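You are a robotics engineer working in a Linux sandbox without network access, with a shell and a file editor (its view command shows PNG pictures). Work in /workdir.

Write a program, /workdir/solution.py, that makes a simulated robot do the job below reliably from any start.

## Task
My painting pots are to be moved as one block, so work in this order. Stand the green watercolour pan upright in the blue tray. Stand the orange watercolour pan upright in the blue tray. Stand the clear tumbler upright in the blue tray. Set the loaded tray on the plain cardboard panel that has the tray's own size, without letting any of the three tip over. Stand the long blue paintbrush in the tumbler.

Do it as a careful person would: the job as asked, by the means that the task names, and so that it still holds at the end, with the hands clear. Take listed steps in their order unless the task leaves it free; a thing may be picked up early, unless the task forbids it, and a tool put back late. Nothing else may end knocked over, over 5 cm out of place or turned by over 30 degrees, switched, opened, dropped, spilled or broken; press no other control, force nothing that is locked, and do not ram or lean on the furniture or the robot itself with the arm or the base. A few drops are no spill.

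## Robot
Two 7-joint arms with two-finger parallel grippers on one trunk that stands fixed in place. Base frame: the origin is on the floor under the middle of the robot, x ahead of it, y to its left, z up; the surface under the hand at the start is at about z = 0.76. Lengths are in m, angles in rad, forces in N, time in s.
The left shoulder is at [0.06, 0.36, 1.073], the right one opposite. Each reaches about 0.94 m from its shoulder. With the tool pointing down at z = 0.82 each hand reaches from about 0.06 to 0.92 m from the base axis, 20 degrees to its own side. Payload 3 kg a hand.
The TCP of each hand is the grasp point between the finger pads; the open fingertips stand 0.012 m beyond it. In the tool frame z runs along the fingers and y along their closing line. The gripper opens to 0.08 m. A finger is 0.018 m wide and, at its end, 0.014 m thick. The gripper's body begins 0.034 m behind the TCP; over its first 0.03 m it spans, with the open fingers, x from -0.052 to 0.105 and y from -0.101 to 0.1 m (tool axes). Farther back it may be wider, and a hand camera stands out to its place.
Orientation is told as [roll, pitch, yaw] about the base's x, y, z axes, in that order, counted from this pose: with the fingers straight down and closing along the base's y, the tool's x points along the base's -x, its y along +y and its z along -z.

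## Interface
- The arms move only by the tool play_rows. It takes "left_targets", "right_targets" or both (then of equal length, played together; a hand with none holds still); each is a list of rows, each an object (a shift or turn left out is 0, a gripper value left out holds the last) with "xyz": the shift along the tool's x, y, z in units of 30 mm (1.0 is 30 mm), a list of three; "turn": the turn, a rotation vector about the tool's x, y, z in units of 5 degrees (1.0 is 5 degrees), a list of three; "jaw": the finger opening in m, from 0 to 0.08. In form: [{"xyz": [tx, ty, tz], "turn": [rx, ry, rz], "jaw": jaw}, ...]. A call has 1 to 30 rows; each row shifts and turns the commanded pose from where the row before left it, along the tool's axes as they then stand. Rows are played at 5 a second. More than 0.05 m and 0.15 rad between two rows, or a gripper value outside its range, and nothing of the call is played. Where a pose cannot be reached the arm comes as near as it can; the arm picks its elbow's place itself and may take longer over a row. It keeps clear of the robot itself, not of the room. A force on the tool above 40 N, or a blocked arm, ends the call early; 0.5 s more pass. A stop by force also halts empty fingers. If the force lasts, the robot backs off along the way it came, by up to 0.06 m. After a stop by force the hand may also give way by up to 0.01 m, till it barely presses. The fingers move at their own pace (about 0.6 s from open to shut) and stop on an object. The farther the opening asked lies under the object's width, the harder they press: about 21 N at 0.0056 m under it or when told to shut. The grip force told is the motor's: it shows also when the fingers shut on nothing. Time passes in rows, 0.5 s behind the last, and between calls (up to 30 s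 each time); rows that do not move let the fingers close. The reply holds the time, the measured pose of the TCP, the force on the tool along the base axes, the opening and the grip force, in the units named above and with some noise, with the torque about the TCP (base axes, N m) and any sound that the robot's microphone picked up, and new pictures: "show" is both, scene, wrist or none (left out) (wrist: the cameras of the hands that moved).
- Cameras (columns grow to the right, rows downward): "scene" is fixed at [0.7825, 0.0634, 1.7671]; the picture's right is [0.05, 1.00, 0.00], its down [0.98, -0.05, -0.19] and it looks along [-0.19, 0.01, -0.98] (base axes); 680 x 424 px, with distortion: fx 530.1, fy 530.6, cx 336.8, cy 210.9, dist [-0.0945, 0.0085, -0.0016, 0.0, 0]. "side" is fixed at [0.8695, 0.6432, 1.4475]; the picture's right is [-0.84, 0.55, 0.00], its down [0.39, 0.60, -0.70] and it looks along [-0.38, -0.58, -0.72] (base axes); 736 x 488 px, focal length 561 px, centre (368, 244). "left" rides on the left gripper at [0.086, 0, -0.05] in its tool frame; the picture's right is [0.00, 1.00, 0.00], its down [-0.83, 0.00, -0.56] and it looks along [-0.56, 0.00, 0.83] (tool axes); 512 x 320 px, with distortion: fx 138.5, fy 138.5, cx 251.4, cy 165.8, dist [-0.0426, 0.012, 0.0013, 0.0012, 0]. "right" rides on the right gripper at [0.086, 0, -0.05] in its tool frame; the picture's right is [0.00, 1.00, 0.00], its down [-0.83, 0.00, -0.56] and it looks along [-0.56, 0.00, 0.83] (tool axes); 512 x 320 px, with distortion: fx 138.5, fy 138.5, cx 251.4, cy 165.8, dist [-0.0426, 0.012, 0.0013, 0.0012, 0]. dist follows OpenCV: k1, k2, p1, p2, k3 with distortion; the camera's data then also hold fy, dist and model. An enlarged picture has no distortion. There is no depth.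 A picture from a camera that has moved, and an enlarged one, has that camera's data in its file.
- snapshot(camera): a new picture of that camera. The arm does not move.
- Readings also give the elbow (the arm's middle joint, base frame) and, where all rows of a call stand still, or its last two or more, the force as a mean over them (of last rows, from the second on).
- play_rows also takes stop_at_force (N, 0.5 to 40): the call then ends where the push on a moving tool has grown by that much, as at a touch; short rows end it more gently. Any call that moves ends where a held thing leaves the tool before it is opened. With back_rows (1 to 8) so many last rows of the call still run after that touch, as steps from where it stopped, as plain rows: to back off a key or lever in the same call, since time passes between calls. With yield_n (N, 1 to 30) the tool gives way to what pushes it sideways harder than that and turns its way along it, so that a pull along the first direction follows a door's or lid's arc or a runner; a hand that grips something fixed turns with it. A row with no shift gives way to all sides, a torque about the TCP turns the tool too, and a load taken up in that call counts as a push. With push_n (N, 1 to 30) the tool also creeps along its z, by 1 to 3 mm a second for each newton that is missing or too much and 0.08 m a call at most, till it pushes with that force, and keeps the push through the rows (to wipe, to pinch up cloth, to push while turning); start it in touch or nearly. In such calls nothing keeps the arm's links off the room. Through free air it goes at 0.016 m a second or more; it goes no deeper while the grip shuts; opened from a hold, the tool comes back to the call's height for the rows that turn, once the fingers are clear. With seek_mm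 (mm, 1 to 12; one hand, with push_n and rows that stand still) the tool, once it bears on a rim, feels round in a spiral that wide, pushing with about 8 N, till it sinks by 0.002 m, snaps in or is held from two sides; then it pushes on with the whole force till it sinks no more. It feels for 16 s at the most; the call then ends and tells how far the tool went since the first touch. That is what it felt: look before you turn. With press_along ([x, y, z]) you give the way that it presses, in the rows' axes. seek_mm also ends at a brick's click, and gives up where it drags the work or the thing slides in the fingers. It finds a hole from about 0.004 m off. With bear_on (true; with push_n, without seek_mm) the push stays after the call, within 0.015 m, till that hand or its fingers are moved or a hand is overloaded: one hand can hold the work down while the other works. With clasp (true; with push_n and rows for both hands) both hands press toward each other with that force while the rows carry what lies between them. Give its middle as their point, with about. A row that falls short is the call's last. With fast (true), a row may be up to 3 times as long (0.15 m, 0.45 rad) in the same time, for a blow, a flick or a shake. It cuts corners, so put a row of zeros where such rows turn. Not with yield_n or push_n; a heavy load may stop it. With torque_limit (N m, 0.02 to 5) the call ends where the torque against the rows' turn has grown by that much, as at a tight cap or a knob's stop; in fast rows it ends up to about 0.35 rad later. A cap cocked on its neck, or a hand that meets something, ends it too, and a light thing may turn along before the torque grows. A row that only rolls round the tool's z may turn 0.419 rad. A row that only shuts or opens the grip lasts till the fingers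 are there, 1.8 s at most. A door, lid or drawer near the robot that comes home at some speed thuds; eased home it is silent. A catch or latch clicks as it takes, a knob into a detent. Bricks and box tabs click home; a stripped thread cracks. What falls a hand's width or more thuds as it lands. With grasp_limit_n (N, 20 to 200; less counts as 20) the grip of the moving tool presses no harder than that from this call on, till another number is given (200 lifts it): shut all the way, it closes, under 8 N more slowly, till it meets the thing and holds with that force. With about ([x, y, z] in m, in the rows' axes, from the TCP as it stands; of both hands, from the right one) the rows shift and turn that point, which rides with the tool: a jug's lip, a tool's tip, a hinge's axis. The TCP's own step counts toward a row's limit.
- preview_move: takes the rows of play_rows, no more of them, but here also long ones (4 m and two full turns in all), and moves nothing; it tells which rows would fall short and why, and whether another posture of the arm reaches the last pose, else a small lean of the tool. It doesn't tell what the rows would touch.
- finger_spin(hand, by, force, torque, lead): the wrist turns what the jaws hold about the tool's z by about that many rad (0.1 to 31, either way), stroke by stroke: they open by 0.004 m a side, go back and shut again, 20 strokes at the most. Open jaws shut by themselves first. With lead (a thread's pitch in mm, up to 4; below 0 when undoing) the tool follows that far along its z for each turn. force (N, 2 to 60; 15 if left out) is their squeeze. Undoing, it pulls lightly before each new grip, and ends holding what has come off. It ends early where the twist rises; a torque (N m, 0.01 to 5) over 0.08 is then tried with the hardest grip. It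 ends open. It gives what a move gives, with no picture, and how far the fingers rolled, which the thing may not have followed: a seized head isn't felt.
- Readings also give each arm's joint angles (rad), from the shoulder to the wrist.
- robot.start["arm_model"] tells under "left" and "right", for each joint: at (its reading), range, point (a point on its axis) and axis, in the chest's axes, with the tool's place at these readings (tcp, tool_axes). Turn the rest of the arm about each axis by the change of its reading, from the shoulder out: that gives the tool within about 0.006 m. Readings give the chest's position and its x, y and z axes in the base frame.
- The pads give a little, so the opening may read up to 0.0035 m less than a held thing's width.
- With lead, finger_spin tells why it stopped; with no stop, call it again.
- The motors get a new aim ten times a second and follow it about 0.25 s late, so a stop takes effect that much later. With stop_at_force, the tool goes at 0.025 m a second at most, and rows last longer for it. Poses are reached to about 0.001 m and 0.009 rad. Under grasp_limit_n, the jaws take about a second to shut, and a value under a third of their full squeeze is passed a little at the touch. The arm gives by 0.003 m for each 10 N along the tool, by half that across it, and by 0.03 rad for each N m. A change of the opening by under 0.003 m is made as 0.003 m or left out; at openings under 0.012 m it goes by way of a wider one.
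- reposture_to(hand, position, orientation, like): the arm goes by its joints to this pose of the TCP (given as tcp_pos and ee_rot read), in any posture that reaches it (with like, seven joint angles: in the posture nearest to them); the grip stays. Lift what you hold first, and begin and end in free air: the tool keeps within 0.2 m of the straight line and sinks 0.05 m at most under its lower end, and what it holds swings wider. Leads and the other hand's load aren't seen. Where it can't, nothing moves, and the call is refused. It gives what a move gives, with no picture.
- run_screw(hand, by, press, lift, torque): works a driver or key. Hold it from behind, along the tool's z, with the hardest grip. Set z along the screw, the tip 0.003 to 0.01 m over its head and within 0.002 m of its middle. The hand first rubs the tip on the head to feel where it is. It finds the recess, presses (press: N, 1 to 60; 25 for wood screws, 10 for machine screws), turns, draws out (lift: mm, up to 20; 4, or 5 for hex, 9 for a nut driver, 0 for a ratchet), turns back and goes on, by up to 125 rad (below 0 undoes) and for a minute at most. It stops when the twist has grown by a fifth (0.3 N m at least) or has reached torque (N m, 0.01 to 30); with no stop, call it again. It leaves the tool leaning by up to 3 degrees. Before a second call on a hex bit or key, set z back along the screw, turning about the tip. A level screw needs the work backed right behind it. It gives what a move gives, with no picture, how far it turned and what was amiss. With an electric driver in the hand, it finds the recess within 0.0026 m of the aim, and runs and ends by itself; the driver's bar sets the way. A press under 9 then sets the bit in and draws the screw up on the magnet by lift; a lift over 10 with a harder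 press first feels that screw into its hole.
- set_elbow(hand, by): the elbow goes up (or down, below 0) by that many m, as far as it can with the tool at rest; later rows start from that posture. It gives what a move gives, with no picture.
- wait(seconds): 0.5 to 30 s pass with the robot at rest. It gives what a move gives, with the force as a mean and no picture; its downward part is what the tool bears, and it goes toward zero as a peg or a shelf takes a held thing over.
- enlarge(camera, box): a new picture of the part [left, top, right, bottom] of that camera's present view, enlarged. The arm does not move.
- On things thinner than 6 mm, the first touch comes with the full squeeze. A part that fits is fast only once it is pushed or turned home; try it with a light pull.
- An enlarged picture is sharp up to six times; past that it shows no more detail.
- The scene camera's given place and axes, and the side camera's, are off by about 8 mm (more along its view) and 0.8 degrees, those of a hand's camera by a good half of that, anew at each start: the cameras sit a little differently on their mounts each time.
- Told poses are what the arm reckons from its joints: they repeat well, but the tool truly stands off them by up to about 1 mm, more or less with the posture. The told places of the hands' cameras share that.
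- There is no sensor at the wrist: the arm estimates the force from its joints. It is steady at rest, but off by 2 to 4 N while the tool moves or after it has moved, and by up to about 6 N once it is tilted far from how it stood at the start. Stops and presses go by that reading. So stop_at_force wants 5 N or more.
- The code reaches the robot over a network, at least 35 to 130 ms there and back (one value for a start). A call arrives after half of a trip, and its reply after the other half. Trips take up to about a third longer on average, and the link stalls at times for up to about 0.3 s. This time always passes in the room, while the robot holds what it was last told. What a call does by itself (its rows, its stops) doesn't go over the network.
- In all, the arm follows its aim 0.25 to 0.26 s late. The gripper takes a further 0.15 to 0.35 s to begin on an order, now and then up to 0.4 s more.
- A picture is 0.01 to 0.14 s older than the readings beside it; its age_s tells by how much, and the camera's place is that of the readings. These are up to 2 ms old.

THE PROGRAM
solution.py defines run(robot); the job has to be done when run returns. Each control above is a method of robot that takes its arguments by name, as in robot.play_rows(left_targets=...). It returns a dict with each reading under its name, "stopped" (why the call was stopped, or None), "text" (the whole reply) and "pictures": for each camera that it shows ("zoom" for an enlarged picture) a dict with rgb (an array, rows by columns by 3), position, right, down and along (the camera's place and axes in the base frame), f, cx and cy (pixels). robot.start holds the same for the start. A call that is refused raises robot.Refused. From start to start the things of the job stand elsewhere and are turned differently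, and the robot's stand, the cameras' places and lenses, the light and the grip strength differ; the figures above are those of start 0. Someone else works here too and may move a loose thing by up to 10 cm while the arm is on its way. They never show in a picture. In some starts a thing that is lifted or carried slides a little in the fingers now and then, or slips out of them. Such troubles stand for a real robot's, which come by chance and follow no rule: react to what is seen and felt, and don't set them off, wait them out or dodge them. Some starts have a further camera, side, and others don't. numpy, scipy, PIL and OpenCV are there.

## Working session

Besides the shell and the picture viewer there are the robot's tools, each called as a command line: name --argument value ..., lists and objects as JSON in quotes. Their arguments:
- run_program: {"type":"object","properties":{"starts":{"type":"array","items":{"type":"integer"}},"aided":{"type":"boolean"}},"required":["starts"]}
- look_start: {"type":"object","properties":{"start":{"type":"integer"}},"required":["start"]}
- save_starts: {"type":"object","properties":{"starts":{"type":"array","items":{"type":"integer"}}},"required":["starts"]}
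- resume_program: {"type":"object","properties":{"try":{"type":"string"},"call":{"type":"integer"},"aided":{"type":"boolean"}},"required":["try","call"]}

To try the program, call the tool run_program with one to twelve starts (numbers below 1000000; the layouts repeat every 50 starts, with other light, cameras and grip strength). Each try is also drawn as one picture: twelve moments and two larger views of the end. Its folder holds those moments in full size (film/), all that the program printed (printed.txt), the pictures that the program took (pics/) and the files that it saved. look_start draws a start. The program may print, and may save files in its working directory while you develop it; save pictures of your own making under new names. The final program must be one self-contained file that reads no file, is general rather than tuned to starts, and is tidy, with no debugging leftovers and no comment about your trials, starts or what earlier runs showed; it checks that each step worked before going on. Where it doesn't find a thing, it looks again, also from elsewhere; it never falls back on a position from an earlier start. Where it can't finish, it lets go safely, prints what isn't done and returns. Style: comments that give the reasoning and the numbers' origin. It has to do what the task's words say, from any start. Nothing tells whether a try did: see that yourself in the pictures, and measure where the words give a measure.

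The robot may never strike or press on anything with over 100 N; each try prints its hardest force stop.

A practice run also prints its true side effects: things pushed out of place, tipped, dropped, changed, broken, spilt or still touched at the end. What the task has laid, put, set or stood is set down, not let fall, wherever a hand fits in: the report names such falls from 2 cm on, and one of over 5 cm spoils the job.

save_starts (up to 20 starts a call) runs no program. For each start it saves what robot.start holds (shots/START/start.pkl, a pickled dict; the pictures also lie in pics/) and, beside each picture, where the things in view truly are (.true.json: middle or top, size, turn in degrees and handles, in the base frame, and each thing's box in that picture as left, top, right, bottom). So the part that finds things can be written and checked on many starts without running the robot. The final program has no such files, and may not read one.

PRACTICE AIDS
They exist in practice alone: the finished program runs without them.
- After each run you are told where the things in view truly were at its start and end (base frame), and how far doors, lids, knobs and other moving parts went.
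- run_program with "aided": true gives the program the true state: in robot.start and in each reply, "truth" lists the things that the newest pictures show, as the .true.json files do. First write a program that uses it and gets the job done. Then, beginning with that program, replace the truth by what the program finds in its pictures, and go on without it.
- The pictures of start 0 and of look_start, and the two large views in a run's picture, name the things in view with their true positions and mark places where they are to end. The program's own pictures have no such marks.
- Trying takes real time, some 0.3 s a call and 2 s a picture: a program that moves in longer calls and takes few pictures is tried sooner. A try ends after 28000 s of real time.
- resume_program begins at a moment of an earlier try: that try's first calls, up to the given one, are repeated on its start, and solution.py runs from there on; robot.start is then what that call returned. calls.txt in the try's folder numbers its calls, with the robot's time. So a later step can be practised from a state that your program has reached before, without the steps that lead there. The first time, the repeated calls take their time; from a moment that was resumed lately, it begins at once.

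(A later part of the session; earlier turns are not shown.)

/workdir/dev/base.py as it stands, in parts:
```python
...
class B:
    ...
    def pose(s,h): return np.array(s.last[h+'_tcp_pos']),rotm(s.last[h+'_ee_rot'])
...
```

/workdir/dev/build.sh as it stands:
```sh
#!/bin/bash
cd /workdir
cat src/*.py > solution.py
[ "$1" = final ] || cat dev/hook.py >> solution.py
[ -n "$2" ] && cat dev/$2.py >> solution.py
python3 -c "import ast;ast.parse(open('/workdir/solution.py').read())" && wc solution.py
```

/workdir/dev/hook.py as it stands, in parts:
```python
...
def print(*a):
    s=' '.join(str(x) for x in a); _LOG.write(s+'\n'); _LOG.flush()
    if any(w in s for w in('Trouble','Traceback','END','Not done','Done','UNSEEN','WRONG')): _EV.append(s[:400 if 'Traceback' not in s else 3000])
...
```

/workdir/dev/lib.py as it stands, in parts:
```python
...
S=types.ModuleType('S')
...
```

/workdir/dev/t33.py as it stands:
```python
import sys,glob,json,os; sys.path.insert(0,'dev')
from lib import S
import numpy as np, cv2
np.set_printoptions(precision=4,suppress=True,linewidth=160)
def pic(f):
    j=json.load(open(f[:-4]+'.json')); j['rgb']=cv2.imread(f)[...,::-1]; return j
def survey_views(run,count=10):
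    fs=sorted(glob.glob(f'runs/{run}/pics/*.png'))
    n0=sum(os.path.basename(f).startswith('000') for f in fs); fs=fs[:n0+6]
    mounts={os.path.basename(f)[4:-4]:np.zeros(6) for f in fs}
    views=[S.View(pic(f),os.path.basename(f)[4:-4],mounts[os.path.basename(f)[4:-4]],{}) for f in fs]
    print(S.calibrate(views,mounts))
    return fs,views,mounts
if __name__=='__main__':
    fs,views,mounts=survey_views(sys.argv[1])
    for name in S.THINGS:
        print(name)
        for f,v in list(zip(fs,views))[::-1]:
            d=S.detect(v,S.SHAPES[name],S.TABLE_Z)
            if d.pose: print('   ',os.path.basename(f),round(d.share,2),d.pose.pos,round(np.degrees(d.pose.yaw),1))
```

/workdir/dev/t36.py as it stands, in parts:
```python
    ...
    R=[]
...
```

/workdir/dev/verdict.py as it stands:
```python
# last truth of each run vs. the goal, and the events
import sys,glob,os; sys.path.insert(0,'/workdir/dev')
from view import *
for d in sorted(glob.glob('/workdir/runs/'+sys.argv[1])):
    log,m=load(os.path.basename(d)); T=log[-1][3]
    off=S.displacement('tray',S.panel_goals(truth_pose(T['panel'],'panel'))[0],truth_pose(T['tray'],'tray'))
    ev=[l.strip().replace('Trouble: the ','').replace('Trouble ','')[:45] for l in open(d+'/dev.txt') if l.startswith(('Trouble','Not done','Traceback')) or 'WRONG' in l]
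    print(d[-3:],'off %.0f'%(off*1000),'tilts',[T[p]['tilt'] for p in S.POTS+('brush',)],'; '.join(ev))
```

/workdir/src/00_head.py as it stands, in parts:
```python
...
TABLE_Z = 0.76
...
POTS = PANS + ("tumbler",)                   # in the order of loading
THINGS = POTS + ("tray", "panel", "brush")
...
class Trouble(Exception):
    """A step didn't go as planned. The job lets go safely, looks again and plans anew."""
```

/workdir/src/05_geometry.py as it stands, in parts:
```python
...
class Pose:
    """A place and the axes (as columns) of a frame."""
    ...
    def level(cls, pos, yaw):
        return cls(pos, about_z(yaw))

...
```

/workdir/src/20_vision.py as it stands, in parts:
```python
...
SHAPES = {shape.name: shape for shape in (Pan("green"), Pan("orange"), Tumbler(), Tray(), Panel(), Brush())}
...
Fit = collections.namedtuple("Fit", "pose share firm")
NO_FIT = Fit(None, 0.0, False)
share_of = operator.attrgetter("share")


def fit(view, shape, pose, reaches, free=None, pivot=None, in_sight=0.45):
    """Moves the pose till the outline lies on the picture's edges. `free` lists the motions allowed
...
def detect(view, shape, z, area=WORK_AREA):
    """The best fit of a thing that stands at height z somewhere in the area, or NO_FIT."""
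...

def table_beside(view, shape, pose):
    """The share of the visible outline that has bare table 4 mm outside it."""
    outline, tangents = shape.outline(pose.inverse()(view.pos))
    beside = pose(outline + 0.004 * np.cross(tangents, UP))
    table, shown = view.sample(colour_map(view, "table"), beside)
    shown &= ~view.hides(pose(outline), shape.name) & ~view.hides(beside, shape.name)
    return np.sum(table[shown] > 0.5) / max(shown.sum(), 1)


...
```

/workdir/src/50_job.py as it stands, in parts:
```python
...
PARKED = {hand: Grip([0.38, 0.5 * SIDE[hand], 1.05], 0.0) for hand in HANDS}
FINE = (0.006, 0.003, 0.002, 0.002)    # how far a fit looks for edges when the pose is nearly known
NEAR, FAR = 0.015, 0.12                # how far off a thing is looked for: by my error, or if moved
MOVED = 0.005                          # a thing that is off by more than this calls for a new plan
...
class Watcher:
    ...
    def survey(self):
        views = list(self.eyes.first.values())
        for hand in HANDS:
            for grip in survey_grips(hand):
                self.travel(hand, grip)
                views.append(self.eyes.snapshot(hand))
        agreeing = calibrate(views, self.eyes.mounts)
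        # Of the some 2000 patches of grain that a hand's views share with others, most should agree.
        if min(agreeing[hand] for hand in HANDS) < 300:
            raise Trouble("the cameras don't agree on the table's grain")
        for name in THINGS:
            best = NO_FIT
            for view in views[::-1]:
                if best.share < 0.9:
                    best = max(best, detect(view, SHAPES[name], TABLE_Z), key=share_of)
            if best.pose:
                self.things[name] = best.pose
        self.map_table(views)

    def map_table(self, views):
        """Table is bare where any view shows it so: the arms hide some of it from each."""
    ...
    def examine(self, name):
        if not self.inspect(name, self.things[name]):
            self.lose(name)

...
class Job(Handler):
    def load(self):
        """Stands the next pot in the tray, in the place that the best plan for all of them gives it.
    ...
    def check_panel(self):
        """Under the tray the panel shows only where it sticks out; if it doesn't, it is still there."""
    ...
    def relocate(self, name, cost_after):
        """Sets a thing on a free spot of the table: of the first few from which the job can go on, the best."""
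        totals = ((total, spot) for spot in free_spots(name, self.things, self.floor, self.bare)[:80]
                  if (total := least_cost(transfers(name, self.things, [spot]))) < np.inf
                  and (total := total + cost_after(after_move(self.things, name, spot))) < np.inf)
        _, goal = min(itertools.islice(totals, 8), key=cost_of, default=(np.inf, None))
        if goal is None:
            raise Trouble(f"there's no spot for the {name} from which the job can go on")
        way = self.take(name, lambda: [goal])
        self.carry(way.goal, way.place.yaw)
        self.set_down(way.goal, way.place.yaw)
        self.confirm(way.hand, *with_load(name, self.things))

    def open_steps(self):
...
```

```bash
cd /workdir; cat runs/026_start39/calls.txt | sed -n 105,135p | tr '\n' ';'; echo; ls runs/026_start39/pics/*.png | xargs -n1 basename | tr '\n' ' '; echo; ls runs/027_start43/pics/*.png | xargs -n1 basename | tr '\n' ' '; cat dev/mont.py
```

```text
105 166.6 s snapshot;106 170.7 s play_rows;107 170.8 s snapshot;108 174.9 s play_rows;109 175.0 s snapshot;110 178.1 s play_rows;111 178.2 s snapshot;112 179.1 s play_rows;113 179.9 s play_rows;114 180.7 s play_rows;115 181.9 s play_rows;116 182.9 s play_rows;117 185.4 s play_rows;118 185.5 s enlarge;119 185.6 s enlarge;120 185.8 s enlarge;121 185.9 s enlarge;122 186.1 s snapshot;123 188.0 s play_rows;124 188.1 s enlarge;125 193.3 s play_rows;126 198.3 s play_rows;127 198.4 s enlarge;128 198.6 s preview_move;129 203.1 s play_rows;130 203.2 s enlarge;131 204.9 s play_rows;132 206.1 s play_rows;133 206.2 s enlarge;134 207.4 s play_rows;135 207.6 s enlarge;
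000_left.png 000_right.png 000_scene.png 000_side.png 004_left.png 006_left.png 009_left.png 013_right.png 015_right.png 018_right.png 022_zoom.png 025_zoom.png 028_zoom.png 032_zoom.png 034_zoom.png 037_zoom.png 039_zoom.png 040_zoom.png 047_zoom.png 048_zoom.png 051_zoom.png 052_left.png 055_zoom.png 059_zoom.png 061_zoom.png 064_zoom.png 066_zoom.png 067_zoom.png 074_zoom.png 075_zoom.png 079_zoom.png 080_right.png 081_zoom.png 082_right.png 084_zoom.png 085_right.png 089_zoom.png 092_zoom.png 094_zoom.png 098_zoom.png 100_zoom.png 101_zoom.png 108_zoom.png 109_zoom.png 111_zoom.png 114_zoom.png 115_right.png 118_zoom.png 121_right.png 124_right.png 126_right.png 128_right.png 131_right.png 138_zoom.png 139_zoom.png 140_zoom.png 141_zoom.png 142_right.png 145_zoom.png 149_zoom.png 152_zoom.png 155_zoom.png 157_zoom.png 161_zoom.png 167_zoom.png 171_zoom.png 174_zoom.png 177_zoom.png 181_zoom.png 183_zoom.png 185_zoom.png 187_zoom.png 189_zoom.png 193_zoom.png 194_zoom.png 196_zoom.png 200_zoom.png 201_zoom.png 
000_left.png 000_right.png 000_scene.png 000_side.png 004_left.png 006_left.png 009_left.png 013_right.png 015_right.png 018_right.png 023_zoom.png 024_left.png 025_zoom.png 028_zoom.png 032_left.png 034_left.png 038_left.png 045_zoom.png 049_zoom.png 053_zoom.png 054_left.png 058_zoom.png 061_zoom.png 063_zoom.png 066_zoom.png 068_zoom.png 070_zoom.png 071_zoom.png 078_zoom.png 079_zoom.png 082_zoom.png 083_left.png 087_zoom.png 091_zoom.png 093_zoom.png 096_zoom.png 100_zoom.png 101_zoom.png 108_zoom.png 109_zoom.png 113_zoom.png 114_right.png 117_zoom.png 120_zoom.png 122_zoom.png 125_zoom.png 127_zoom.png 128_zoom.png 135_zoom.png 136_zoom.png 138_zoom.png 140_zoom.png 141_right.png 146_zoom.png 149_right.png 151_right.png 154_right.png 157_right.png 164_zoom.png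 165_zoom.png 166_zoom.png 168_zoom.png 173_zoom.png 177_left.png 190_zoom.png 194_zoom.png 198_zoom.png 201_zoom.png 203_zoom.png 207_zoom.png 208_zoom.png 210_zoom.png 214_zoom.png 215_zoom.png import sys, cv2, numpy as np
def mont(ims,cols,w=None,out='/workdir/dev/v.png'):
    ims=[cv2.imread(i) if isinstance(i,str) else i for i in ims]
    if w: ims=[cv2.resize(i,(w,int(i.shape[0]*w/i.shape[1])),interpolation=cv2.INTER_AREA if w<i.shape[1] else cv2.INTER_CUBIC) for i in ims]
    H=max(i.shape[0] for i in ims); W=max(i.shape[1] for i in ims)
    rows=(len(ims)+cols-1)//cols
    M=np.zeros((rows*H,cols*W,3),np.uint8)
    for k,i in enumerate(ims):
        if i.ndim==2: i=cv2.cvtColor(i,cv2.COLOR_GRAY2BGR)
        M[k//cols*H:k//cols*H+i.shape[0],k%cols*W:k%cols*W+i.shape[1]]=i
    cv2.imwrite(out,M)
if __name__=='__main__':
    mont(sys.argv[3:],int(sys.argv[1]),int(sys.argv[2]))
```

```bash
cd /workdir; pgrep -af t36; md5sum solution.py bak/solution_final_runs026_027.py; ls -la dev/t36.pkl 2>&1
python3 - <<'E'
s=open('dev/t36.py').read()
s=s.replace("""    with Pool(os.cpu_count()) as p: R=sum(p.map(one,ds,1),[])
    pickle.dump(R,open('/workdir/dev/t36.pkl','wb'))""","""    R=[]
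    with Pool(2) as p:
        for k,r in enumerate(p.imap_unordered(one,ds[::-1][:60])):
            R+=r; pickle.dump(R,open('/workdir/dev/t36.pkl','wb')); print(k,flush=True)""")
open('dev/t36.py','w').write(s)
E
nohup python3 dev/t36.py > dev/t36.log 2>&1 &
python3 dev/mont.py 3 512 runs/026_start39/pics/{140_zoom,141_zoom,142_right,145_zoom}.png runs/027_start43/pics/{164_zoom,165_zoom,166_zoom,168_zoom,173_zoom}.png
```

```text
9604bcc92f8ed310d279805aef6a1eff  solution.py
9604bcc92f8ed310d279805aef6a1eff  bak/solution_final_runs026_027.py
ls: cannot access 'dev/t36.pkl': No such file or directory
```

View /workdir/dev/v.png

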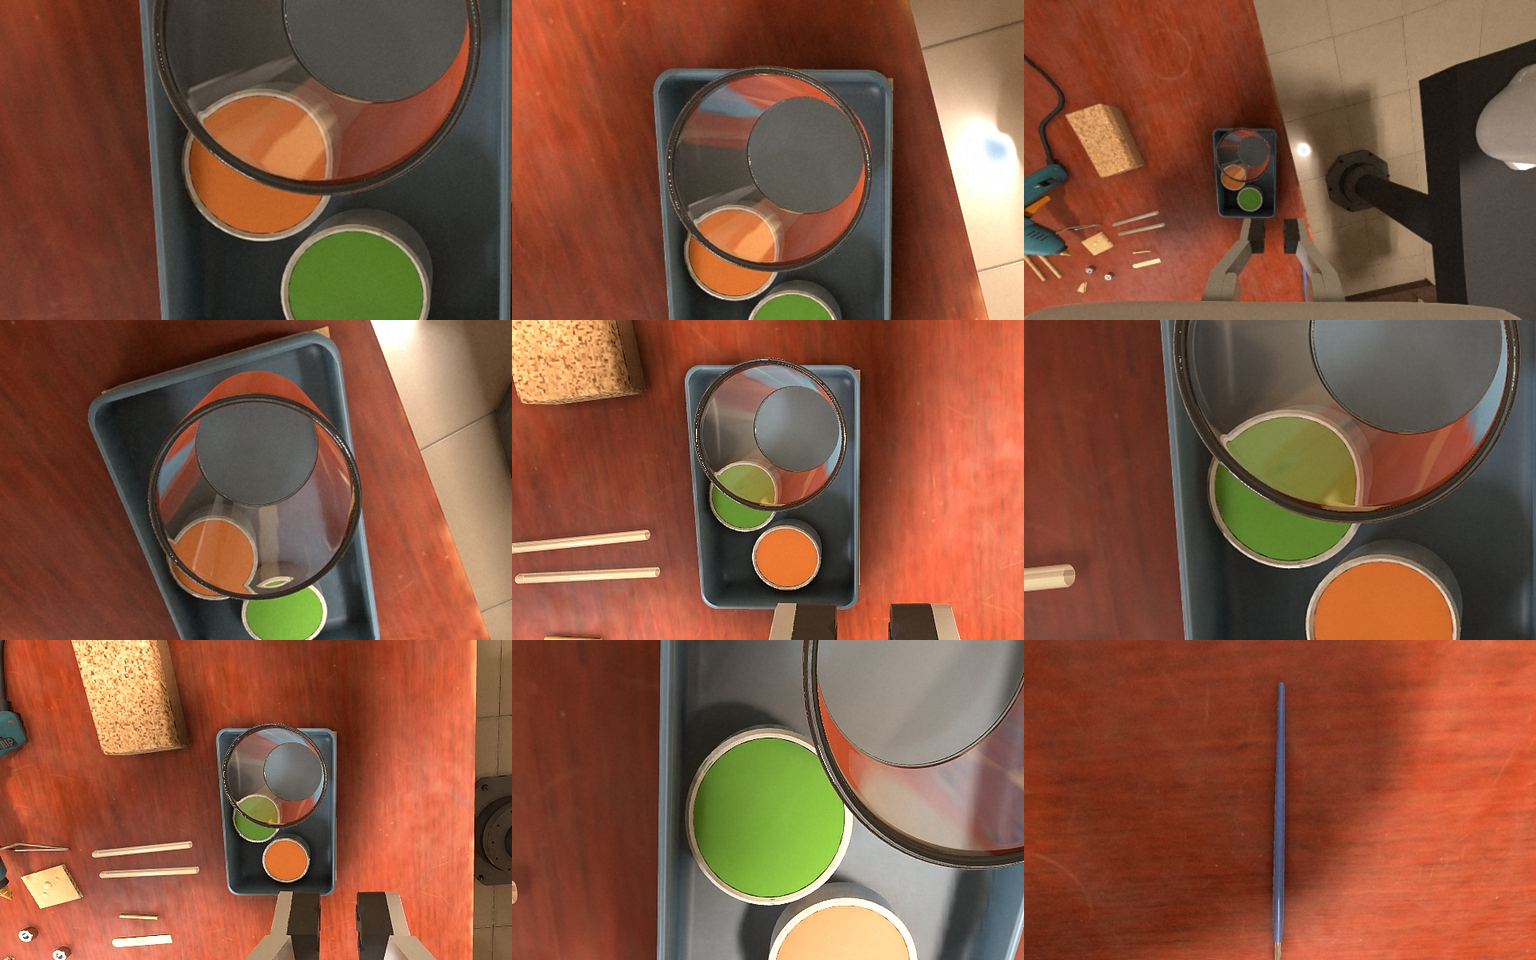

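```bash
cd /workdir; for i in $(seq 56); do pgrep -f dev/t36.py >/dev/null || break; sleep 10; done; tail -1 dev/t36.log; cat > dev/t37.py <<'E'
import pickle,numpy as np,collections
R=pickle.load(open('/workdir/dev/t36.pkl','rb'))
print(len({r[0] for r in R}),'runs')
for name in sorted({r[1] for r in R}):
    T=[r for r in R if r[1]==name and r[4]<0.012]; F=[r for r in R if r[1]==name and r[4]>=0.012]
    print(name,'true',len(T),'second view pct',np.round(np.percentile([r[5][0] for r in T],[0,1,5,25,50]),2),'false',len(F))
    for r in F: print('    ',r[0],r[2],round(r[3],2),round(r[4],3),np.round(r[5],2),np.round(r[6],3))
E
python3 dev/t37.py
```

```text
45
46 runs
brush true 217 second view pct [0.7  0.79 0.85 0.9  0.97] false 17
     028_start47 7 0.65 0.277 [0.68 0.68 0.62] [ 0.573 -0.212  0.76 ]
     025_start229 0 0.67 0.31 [0.72 0.7  0.67] [0.452 0.048 0.76 ]
     025_start229 6 0.72 0.311 [0.7  0.67 0.67] [0.454 0.048 0.76 ]
     025_start227 0 0.67 0.274 [0.6  0.58 0.57] [0.6   0.025 0.76 ]
     024_start215 0 0.7 0.277 [0.6  0.57 0.53] [ 0.599 -0.065  0.76 ]
     024_start214 4 0.74 0.032 [0.68 0.65 0.53] [0.477 0.208 0.76 ]
     024_start211 6 0.78 0.307 [0.74 0.68 0.65] [ 0.512 -0.046  0.76 ]
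     024_start211 9 0.67 0.307 [0.78 0.7  0.67] [ 0.513 -0.051  0.76 ]
     024_start210 0 0.8 0.308 [0.8  0.77 0.7 ] [0.571 0.104 0.76 ]
     023_start228 0 0.67 0.276 [0.72 0.68 0.68] [0.588 0.122 0.76 ]
     023_start228 4 0.7 0.033 [0.7  0.65 0.63] [0.598 0.178 0.76 ]
     023_start228 6 0.7 0.276 [0.7  0.68 0.65] [0.587 0.122 0.76 ]
     023_start223 1 0.65 0.275 [0.68 0.58 0.57] [ 0.486 -0.102  0.76 ]
     023_start209 9 0.67 0.312 [0.69 0.62 0.6 ] [ 0.517 -0.11   0.76 ]
     022_start179 6 0.72 0.307 [0.75 0.68 0.68] [0.454 0.043 0.76 ]
     022_start178 6 0.68 0.276 [0.72 0.68 0.63] [0.588 0.121 0.76 ]
     021_start170 0 0.72 0.276 [0.64 0.6  0.58] [ 0.476 -0.069  0.76 ]
green pan true 219 second view pct [1. 1. 1. 1. 1.] false 0
orange pan true 236 second view pct [1. 1. 1. 1. 1.] false 1
     025_start229 0 0.73 0.401 [0.73 0.71 0.71] [0.897 0.487 0.76 ]
panel true 144 second view pct [0.55 0.7  0.76 0.92 1.  ] false 0
tray true 282 second view pct [0.94 0.94 0.95 1.   1.  ] false 1
     028_start47 9 0.66 0.015 [1. 1. 1.] [0.675 0.077 0.76 ]
tumbler true 114 second view pct [0.56 0.6  0.66 0.8  0.91] false 5
     028_start47 3 0.74 0.347 [0.27 0.22 0.16] [ 0.91  -0.523  0.76 ]
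     024_start273 3 0.8 0.269 [0.28 0.27 0.  ] [ 0.842 -0.48   0.76 ]
     023_start203 3 0.75 0.428 [0.22 0.   0.  ] [ 0.887 -0.394  0.76 ]
     022_start175 3 0.76 0.367 [0.35 0.27 0.  ] [ 0.886 -0.43   0.76 ]
     021_start169 0 0.83 0.22 [0. 0. 0.] [ 0.458 -0.288  0.76 ]
```

```bash
cd /workdir; pkill -f dev/t36.py; cp -r src bak/src_0020; python3 - <<'E'
s=open('src/50_job.py').read()
old="""        for name in THINGS:
            best = NO_FIT
            for view in views[::-1]:
                if best.share < 0.9:
                    best = max(best, detect(view, SHAPES[name], TABLE_Z), key=share_of)
            if best.pose:
                self.things[name] = best.pose
        self.map_table(views)
"""
new="""        for name in THINGS:
            if pose := detect_in_two(views[::-1], SHAPES[name]).pose:
                self.things[name] = pose
        self.map_table(views)
"""
assert old in s; s=s.replace(old,new)
old="""        if goal is None:
            raise Trouble(f"there's no spot for the {name} from which the job can go on")
"""
new="""        if goal is None:
            # Perhaps something isn't where I take it to be.
            for each in POTS + (name,):
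                self.examine(each)
            self.check_panel()
            raise Trouble(f"there's no spot for the {name} from which the job can go on")
"""
assert old in s; s=s.replace(old,new)
open('src/50_job.py','w').write(s)
s=open('src/20_vision.py').read()
old="""def table_beside(view, shape, pose):"""
new='''def detect_in_two(views, shape):
    """The best fit of a thing on the table that another view bears out with about half of the outline,
    or NO_FIT. A look-alike at another height, such as a loop of cord for the tumbler's rim, fits in
    one view only: in the others, parallax takes it elsewhere."""
    best = NO_FIT
    for view in views:
        found = detect(view, shape, TABLE_Z)
        if found.share > best.share and any(fit(other, shape, found.pose, FINE).share > 0.45
                                            for other in views if other is not view):
            best = found
        if best.share >= 0.9:
            break
    return best


def table_beside(view, shape, pose):'''
assert old in s; s=s.replace(old,new)
old="""NO_FIT = Fit(None, 0.0, False)
"""
new="""NO_FIT = Fit(None, 0.0, False)
FINE = (0.006, 0.003, 0.002, 0.002)    # how far a fit looks for edges when the pose is nearly known
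"""
assert old in s; s=s.replace(old,new)
open('src/20_vision.py','w').write(s)
s=open('src/50_job.py').read()
old="FINE = (0.006, 0.003, 0.002, 0.002)    # how far a fit looks for edges when the pose is nearly known\n"
assert old in s; s=s.replace(old,'')
open('src/50_job.py','w').write(s)
E
cat > dev/x_cord.py <<'E'

_survey=Job.survey
def survey(self):
    _survey(self)
    self.things['tumbler']=Pose.level([0.91,-0.523,TABLE_Z],0.0)
    print('Trouble INJECT false tumbler')
Job.survey=survey
E
cat > dev/t38.py <<'E'
import sys; sys.path.insert(0,'dev')
from t33 import *
for run in sys.argv[1:]:
    fs,views,mounts=survey_views(run)
    views=views[::-1]
    f=S.detect_in_two(views,S.SHAPES['tumbler']); print(run,f.pose and f.pose.pos,f.share)
    side=[v for v in views if v.camera=='side']
    f=S.detect_in_two(side+[v for v in views if v not in side],S.SHAPES['tumbler']); print('  side view first',f.pose and f.pose.pos,f.share)
E
python3 dev/t38.py 027_start47; dev/build.sh dev x_cord
```

```text
{'left': 2559, 'right': 2195, 'scene': 1156, 'side': 1093}
027_start47 [ 0.7022 -0.244   0.76  ] 0.765625
  side view first [ 0.7022 -0.244   0.76  ] 0.765625
  1963  12201 100492 solution.py
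```

run_program --starts '[47,297,273]' --aided true

```text
start 47: the program ran to its end; ended at 304 s after 200 calls; force stops 0; side effects: none; picture: runs/029_start47/film.png
truly, at the start (base frame, m): green watercolour pan middle [0.648, 0.23, 0.769], turned 176.0 degrees; parts tray top [0.681, 0.076, 0.764], turned 111.0 degrees; orange watercolour pan middle [0.706, 0.367, 0.769], turned 96.0 degrees; tumbler middle [0.704, -0.244, 0.802], turned 137.0 degrees; parts tray middle [0.681, 0.076, 0.775], turned 111.0 degrees; cardboard panel top [0.662, -0.53, 0.763], turned 74.0 degrees; art brush middle [0.578, -0.186, 0.765], turned 80.0 degrees; water glass top [0.704, -0.244, 0.772], turned 137.0 degrees; cardboard panel middle [0.662, -0.53, 0.761], turned 74.0 degrees; cardboard cash card middle [0.8, 0.235, 0.761], turned -95.0 degrees; cardboard cash card middle [0.815, 0.125, 0.761], turned -82.0 degrees; cardboard trimming middle [0.785, 0.005, 0.761], turned -102.0 degrees; glue rod middle [0.827, -0.345, 0.763], turned -92.0 degrees; cardboard trimming middle [0.82, 0.035, 0.761], turned -55.0 degrees; short craft stick middle [0.855, -0.265, 0.761], turned 0.0 degrees; glue rod middle [0.829, -0.37, 0.763], turned -89.0 degrees
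truly, at the end (base frame, m): green watercolour pan middle [0.672, -0.487, 0.776], turned 144.0 degrees; parts tray top [0.662, -0.53, 0.767], turned 74.0 degrees; orange watercolour pan middle [0.688, -0.53, 0.776], turned 64.0 degrees; tumbler middle [0.643, -0.564, 0.809], turned 103.0 degrees; parts tray middle [0.662, -0.53, 0.778], turned 74.0 degrees; cardboard panel top [0.662, -0.53, 0.763], turned 74.0 degrees; art brush middle [0.633, -0.602, 0.873], turned -105.0 degrees; water glass top [0.643, -0.564, 0.779], turned 103.0 degrees; cardboard panel middle [0.662, -0.53, 0.761], turned 74.0 degrees
truly, parts that move: front note roller turns from 0 (shut) to 360 (open) degrees: 0 at the start, 0 to 0 on the way, 0 at the end; springy stick end turns from 0 (shut) to 12 (open) degrees: -0 at the start, -0 to -0 on the way, -0 at the end; confirm push button slides from 0 (shut) to 2 (open) mm: -0 at the start, -0 to -0 on the way, -0 at the end; note flap turns from 0 (shut) to 140 (open) degrees: -0 at the start, -0 to -0 on the way, -0 at the end; glue gun trigger slides from 0 (shut) to 9 (open) mm: -0 at the start, -0 to -0 on the way, -0 at the end; glue gun switch slides from 0 (shut) to 7 (open) mm: -0 at the start, -0 to -0 on the way, -0 at the end
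Trouble INJECT false tumbler
Trouble: the tumbler isn't where it should be
Trouble: the tumbler isn't where it should be
Done.
END calls 200 pics 86 clock 304.4 cpu 251

start 297: the program ran to its end; ended at 364 s after 235 calls; force stops 0; side effects: none; picture: runs/029_start297/film.png
truly, at the start (base frame, m): green watercolour pan middle [0.648, 0.23, 0.769], turned 176.0 degrees; parts tray top [0.681, 0.076, 0.764], turned 111.0 degrees; orange watercolour pan middle [0.706, 0.367, 0.769], turned 96.0 degrees; tumbler middle [0.704, -0.244, 0.802], turned 137.0 degrees; parts tray middle [0.681, 0.076, 0.775], turned 111.0 degrees; cardboard panel top [0.662, -0.53, 0.763], turned 74.0 degrees; art brush middle [0.578, -0.186, 0.765], turned 80.0 degrees; water glass top [0.704, -0.244, 0.772], turned 137.0 degrees; short craft stick middle [0.855, -0.265, 0.761], turned 0.0 degrees; glue rod middle [0.827, -0.345, 0.763], turned -92.0 degrees; short bamboo peg middle [0.85, -0.295, 0.762], turned -8.0 degrees; cardboard cash card middle [0.8, 0.235, 0.761], turned -95.0 degrees; glue rod middle [0.829, -0.37, 0.763], turned -89.0 degrees; cardboard trimming middle [0.778, -0.07, 0.761], turned -82.0 degrees; springy stick end middle [0.869, -0.265, 0.761], turned to -0.0 degrees (shut 0.0, open 12.0); cardboard cash card middle [0.815, 0.125, 0.761], turned -82.0 degrees
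truly, at the end (base frame, m): green watercolour pan middle [0.669, -0.489, 0.776], turned 137.0 degrees; parts tray top [0.662, -0.531, 0.767], turned 74.0 degrees; orange watercolour pan middle [0.688, -0.529, 0.776], turned 59.0 degrees; tumbler middle [0.641, -0.569, 0.809], turned 95.0 degrees; parts tray middle [0.662, -0.531, 0.778], turned 74.0 degrees; cardboard panel top [0.662, -0.53, 0.763], turned 74.0 degrees; art brush middle [0.667, -0.541, 0.873], turned 45.0 degrees; water glass top [0.641, -0.569, 0.779], turned 95.0 degrees; cardboard panel middle [0.662, -0.53, 0.761], turned 74.0 degrees
truly, parts that move: springy stick end turns from 0 (shut) to 12 (open) degrees: -0 at the start, -0 to -0 on the way, -0 at the end; front note roller turns from 0 (shut) to 360 (open) degrees: 0 at the start, 0 to 0 on the way, 0 at the end; confirm push button slides from 0 (shut) to 2 (open) mm: -0 at the start, -0 to -0 on the way, -0 at the end; note flap turns from 0 (shut) to 140 (open) degrees: -0 at the start, -0 to -0 on the way, -0 at the end; glue gun trigger slides from 0 (shut) to 9 (open) mm: -0 at the start, -0 to -0 on the way, -0 at the end; glue gun switch slides from 0 (shut) to 7 (open) mm: -0 at the start, -0 to -0 on the way, -0 at the end
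Trouble INJECT false tumbler
Trouble: the tumbler isn't where it should be
Trouble: the tray has slid far
Done.
END calls 235 pics 98 clock 364.5 cpu 258

start 273: the program ran to its end; ended at 273 s after 163 calls; force stops 0; side effects: none; picture: runs/029_start273/film.png
truly, at the start (base frame, m): green watercolour pan middle [0.592, 0.476, 0.769], turned 2.0 degrees; parts tray top [0.594, -0.032, 0.764], turned 81.0 degrees; orange watercolour pan middle [0.581, 0.281, 0.769], turned -6.0 degrees; tumbler middle [0.649, -0.293, 0.802], turned 72.0 degrees; parts tray middle [0.594, -0.032, 0.775], turned 81.0 degrees; cardboard panel top [0.487, -0.376, 0.763], turned -92.0 degrees; art brush middle [0.488, -0.128, 0.765], turned -85.0 degrees; water glass top [0.649, -0.293, 0.772], turned 72.0 degrees; cardboard panel middle [0.487, -0.376, 0.761], turned -92.0 degrees; cardboard cash card middle [0.765, 0.175, 0.761], turned -82.0 degrees; cardboard trimming middle [0.735, 0.055, 0.761], turned -102.0 degrees; cardboard trimming middle [0.77, 0.085, 0.761], turned -55.0 degrees; cardboard cash card middle [0.75, 0.285, 0.761], turned -95.0 degrees; glue rod middle [0.777, -0.295, 0.763], turned -92.0 degrees; glue rod middle [0.779, -0.32, 0.763], turned -89.0 degrees; sanding block middle [0.745, -0.47, 0.775], turned -88.0 degrees
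truly, at the end (base frame, m): green watercolour pan middle [0.492, -0.332, 0.776], turned 5.0 degrees; parts tray top [0.486, -0.375, 0.767], turned 87.0 degrees; orange watercolour pan middle [0.468, -0.369, 0.776], turned -3.0 degrees; tumbler middle [0.498, -0.415, 0.809], turned 75.0 degrees; parts tray middle [0.486, -0.375, 0.778], turned 87.0 degrees; cardboard panel top [0.487, -0.376, 0.763], turned -92.0 degrees; art brush middle [0.499, -0.453, 0.873], turned -90.0 degrees; water glass top [0.498, -0.415, 0.779], turned 75.0 degrees; cardboard panel middle [0.487, -0.376, 0.761], turned -92.0 degrees
truly, parts that move: confirm push button slides from 0 (shut) to 2 (open) mm: -0 at the start, -0 to -0 on the way, -0 at the end; springy stick end turns from 0 (shut) to 12 (open) degrees: -0 at the start, -0 to -0 on the way, -0 at the end; clothes peg tail turns from 0 (shut) to 15 (open) degrees: -0 at the start, -0 to -0 on the way, -0 at the end; glue gun switch slides from 0 (shut) to 7 (open) mm: -0 at the start, -0 to -0 on the way, -0 at the end
Trouble INJECT false tumbler
Trouble: the tumbler isn't where it should be
Done.
END calls 163 pics 74 clock 272.6 cpu 262
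```

```bash
cd /workdir; dev/build.sh final; grep -v "held " runs/029_start47/dev.txt | grep -n -B4 -A4 "Trouble" | cut -c1-170; python3 dev/verdict.py '029_*' 2>&1 | tail -5; awk 'length>120' solution.py | wc -l; python3 -m pyflakes solution.py 2>&1 | head
```

```text
 1840 11683 93255 solution.py
1-Now surveying the table
2-   [14] t=28.4 survey {'green pan': 'err [-0.2 -1. ]', 'orange pan': 'err [-0.3 -1.2]', 'tumbler': 'err [-1.4  0.6]', 'tray': 'err [-0.1  3.9] 0.3deg', 'panel': 'err [0
3:Trouble INJECT false tumbler
4-Now standing the green pan in the tray
5-   [17] t=66.6 look left green pan True err [-0.2 -1.1]
6-   [19] t=68.2 look left orange pan True err [-0. -1.]
7-   [23] t=76.0 look right tumbler False 
8:Trouble: the tumbler isn't where it should be
9-Now finding the tumbler
10-   [26] t=77.0 look right tumbler False 
11-   [30] t=85.4 look right tumbler True err [-1.2  0.3]
12-Now standing the green pan in the tray
--
64-   [146] t=226.0 look right orange pan True err [-1.  -0.6]
65-      [147] MISS tumbler reach 0.015
66-      [148] MISS tumbler reach 0.12
67-   [148] t=226.0 look right tumbler False 
68:Trouble: the tumbler isn't where it should be
69-Now finding the tumbler
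70-   [150] t=228.3 look right tumbler True err [ 0.4 -0.1]
71-Now standing the brush in the tumbler
72-   [153] t=238.1 look left brush True err [-0.4  0. ] -0.2deg
273 off 3 tilts [0, 0, 0, 55] INJECT false tumbler; tumbler isn't where it should be
297 off 1 tilts [0, 0, 0, 54] INJECT false tumbler; tumbler isn't where it should be; tray has slid far
t47 off 0 tilts [0, 0, 0, 54] INJECT false tumbler; tumbler isn't where it should be; tumbler isn't where it should be
0
python3.13: No module named pyflakes
```

```bash
cd /workdir; ls runs | grep -c "start10[0-9][0-9]$"; grep -c "DEV HOOK" solution.py; md5sum solution.py; cp solution.py bak/solution_final_v2.py
```

```text
0
0
9aefdaaa903a11aebd24a47ceb4891a2  solution.py
```

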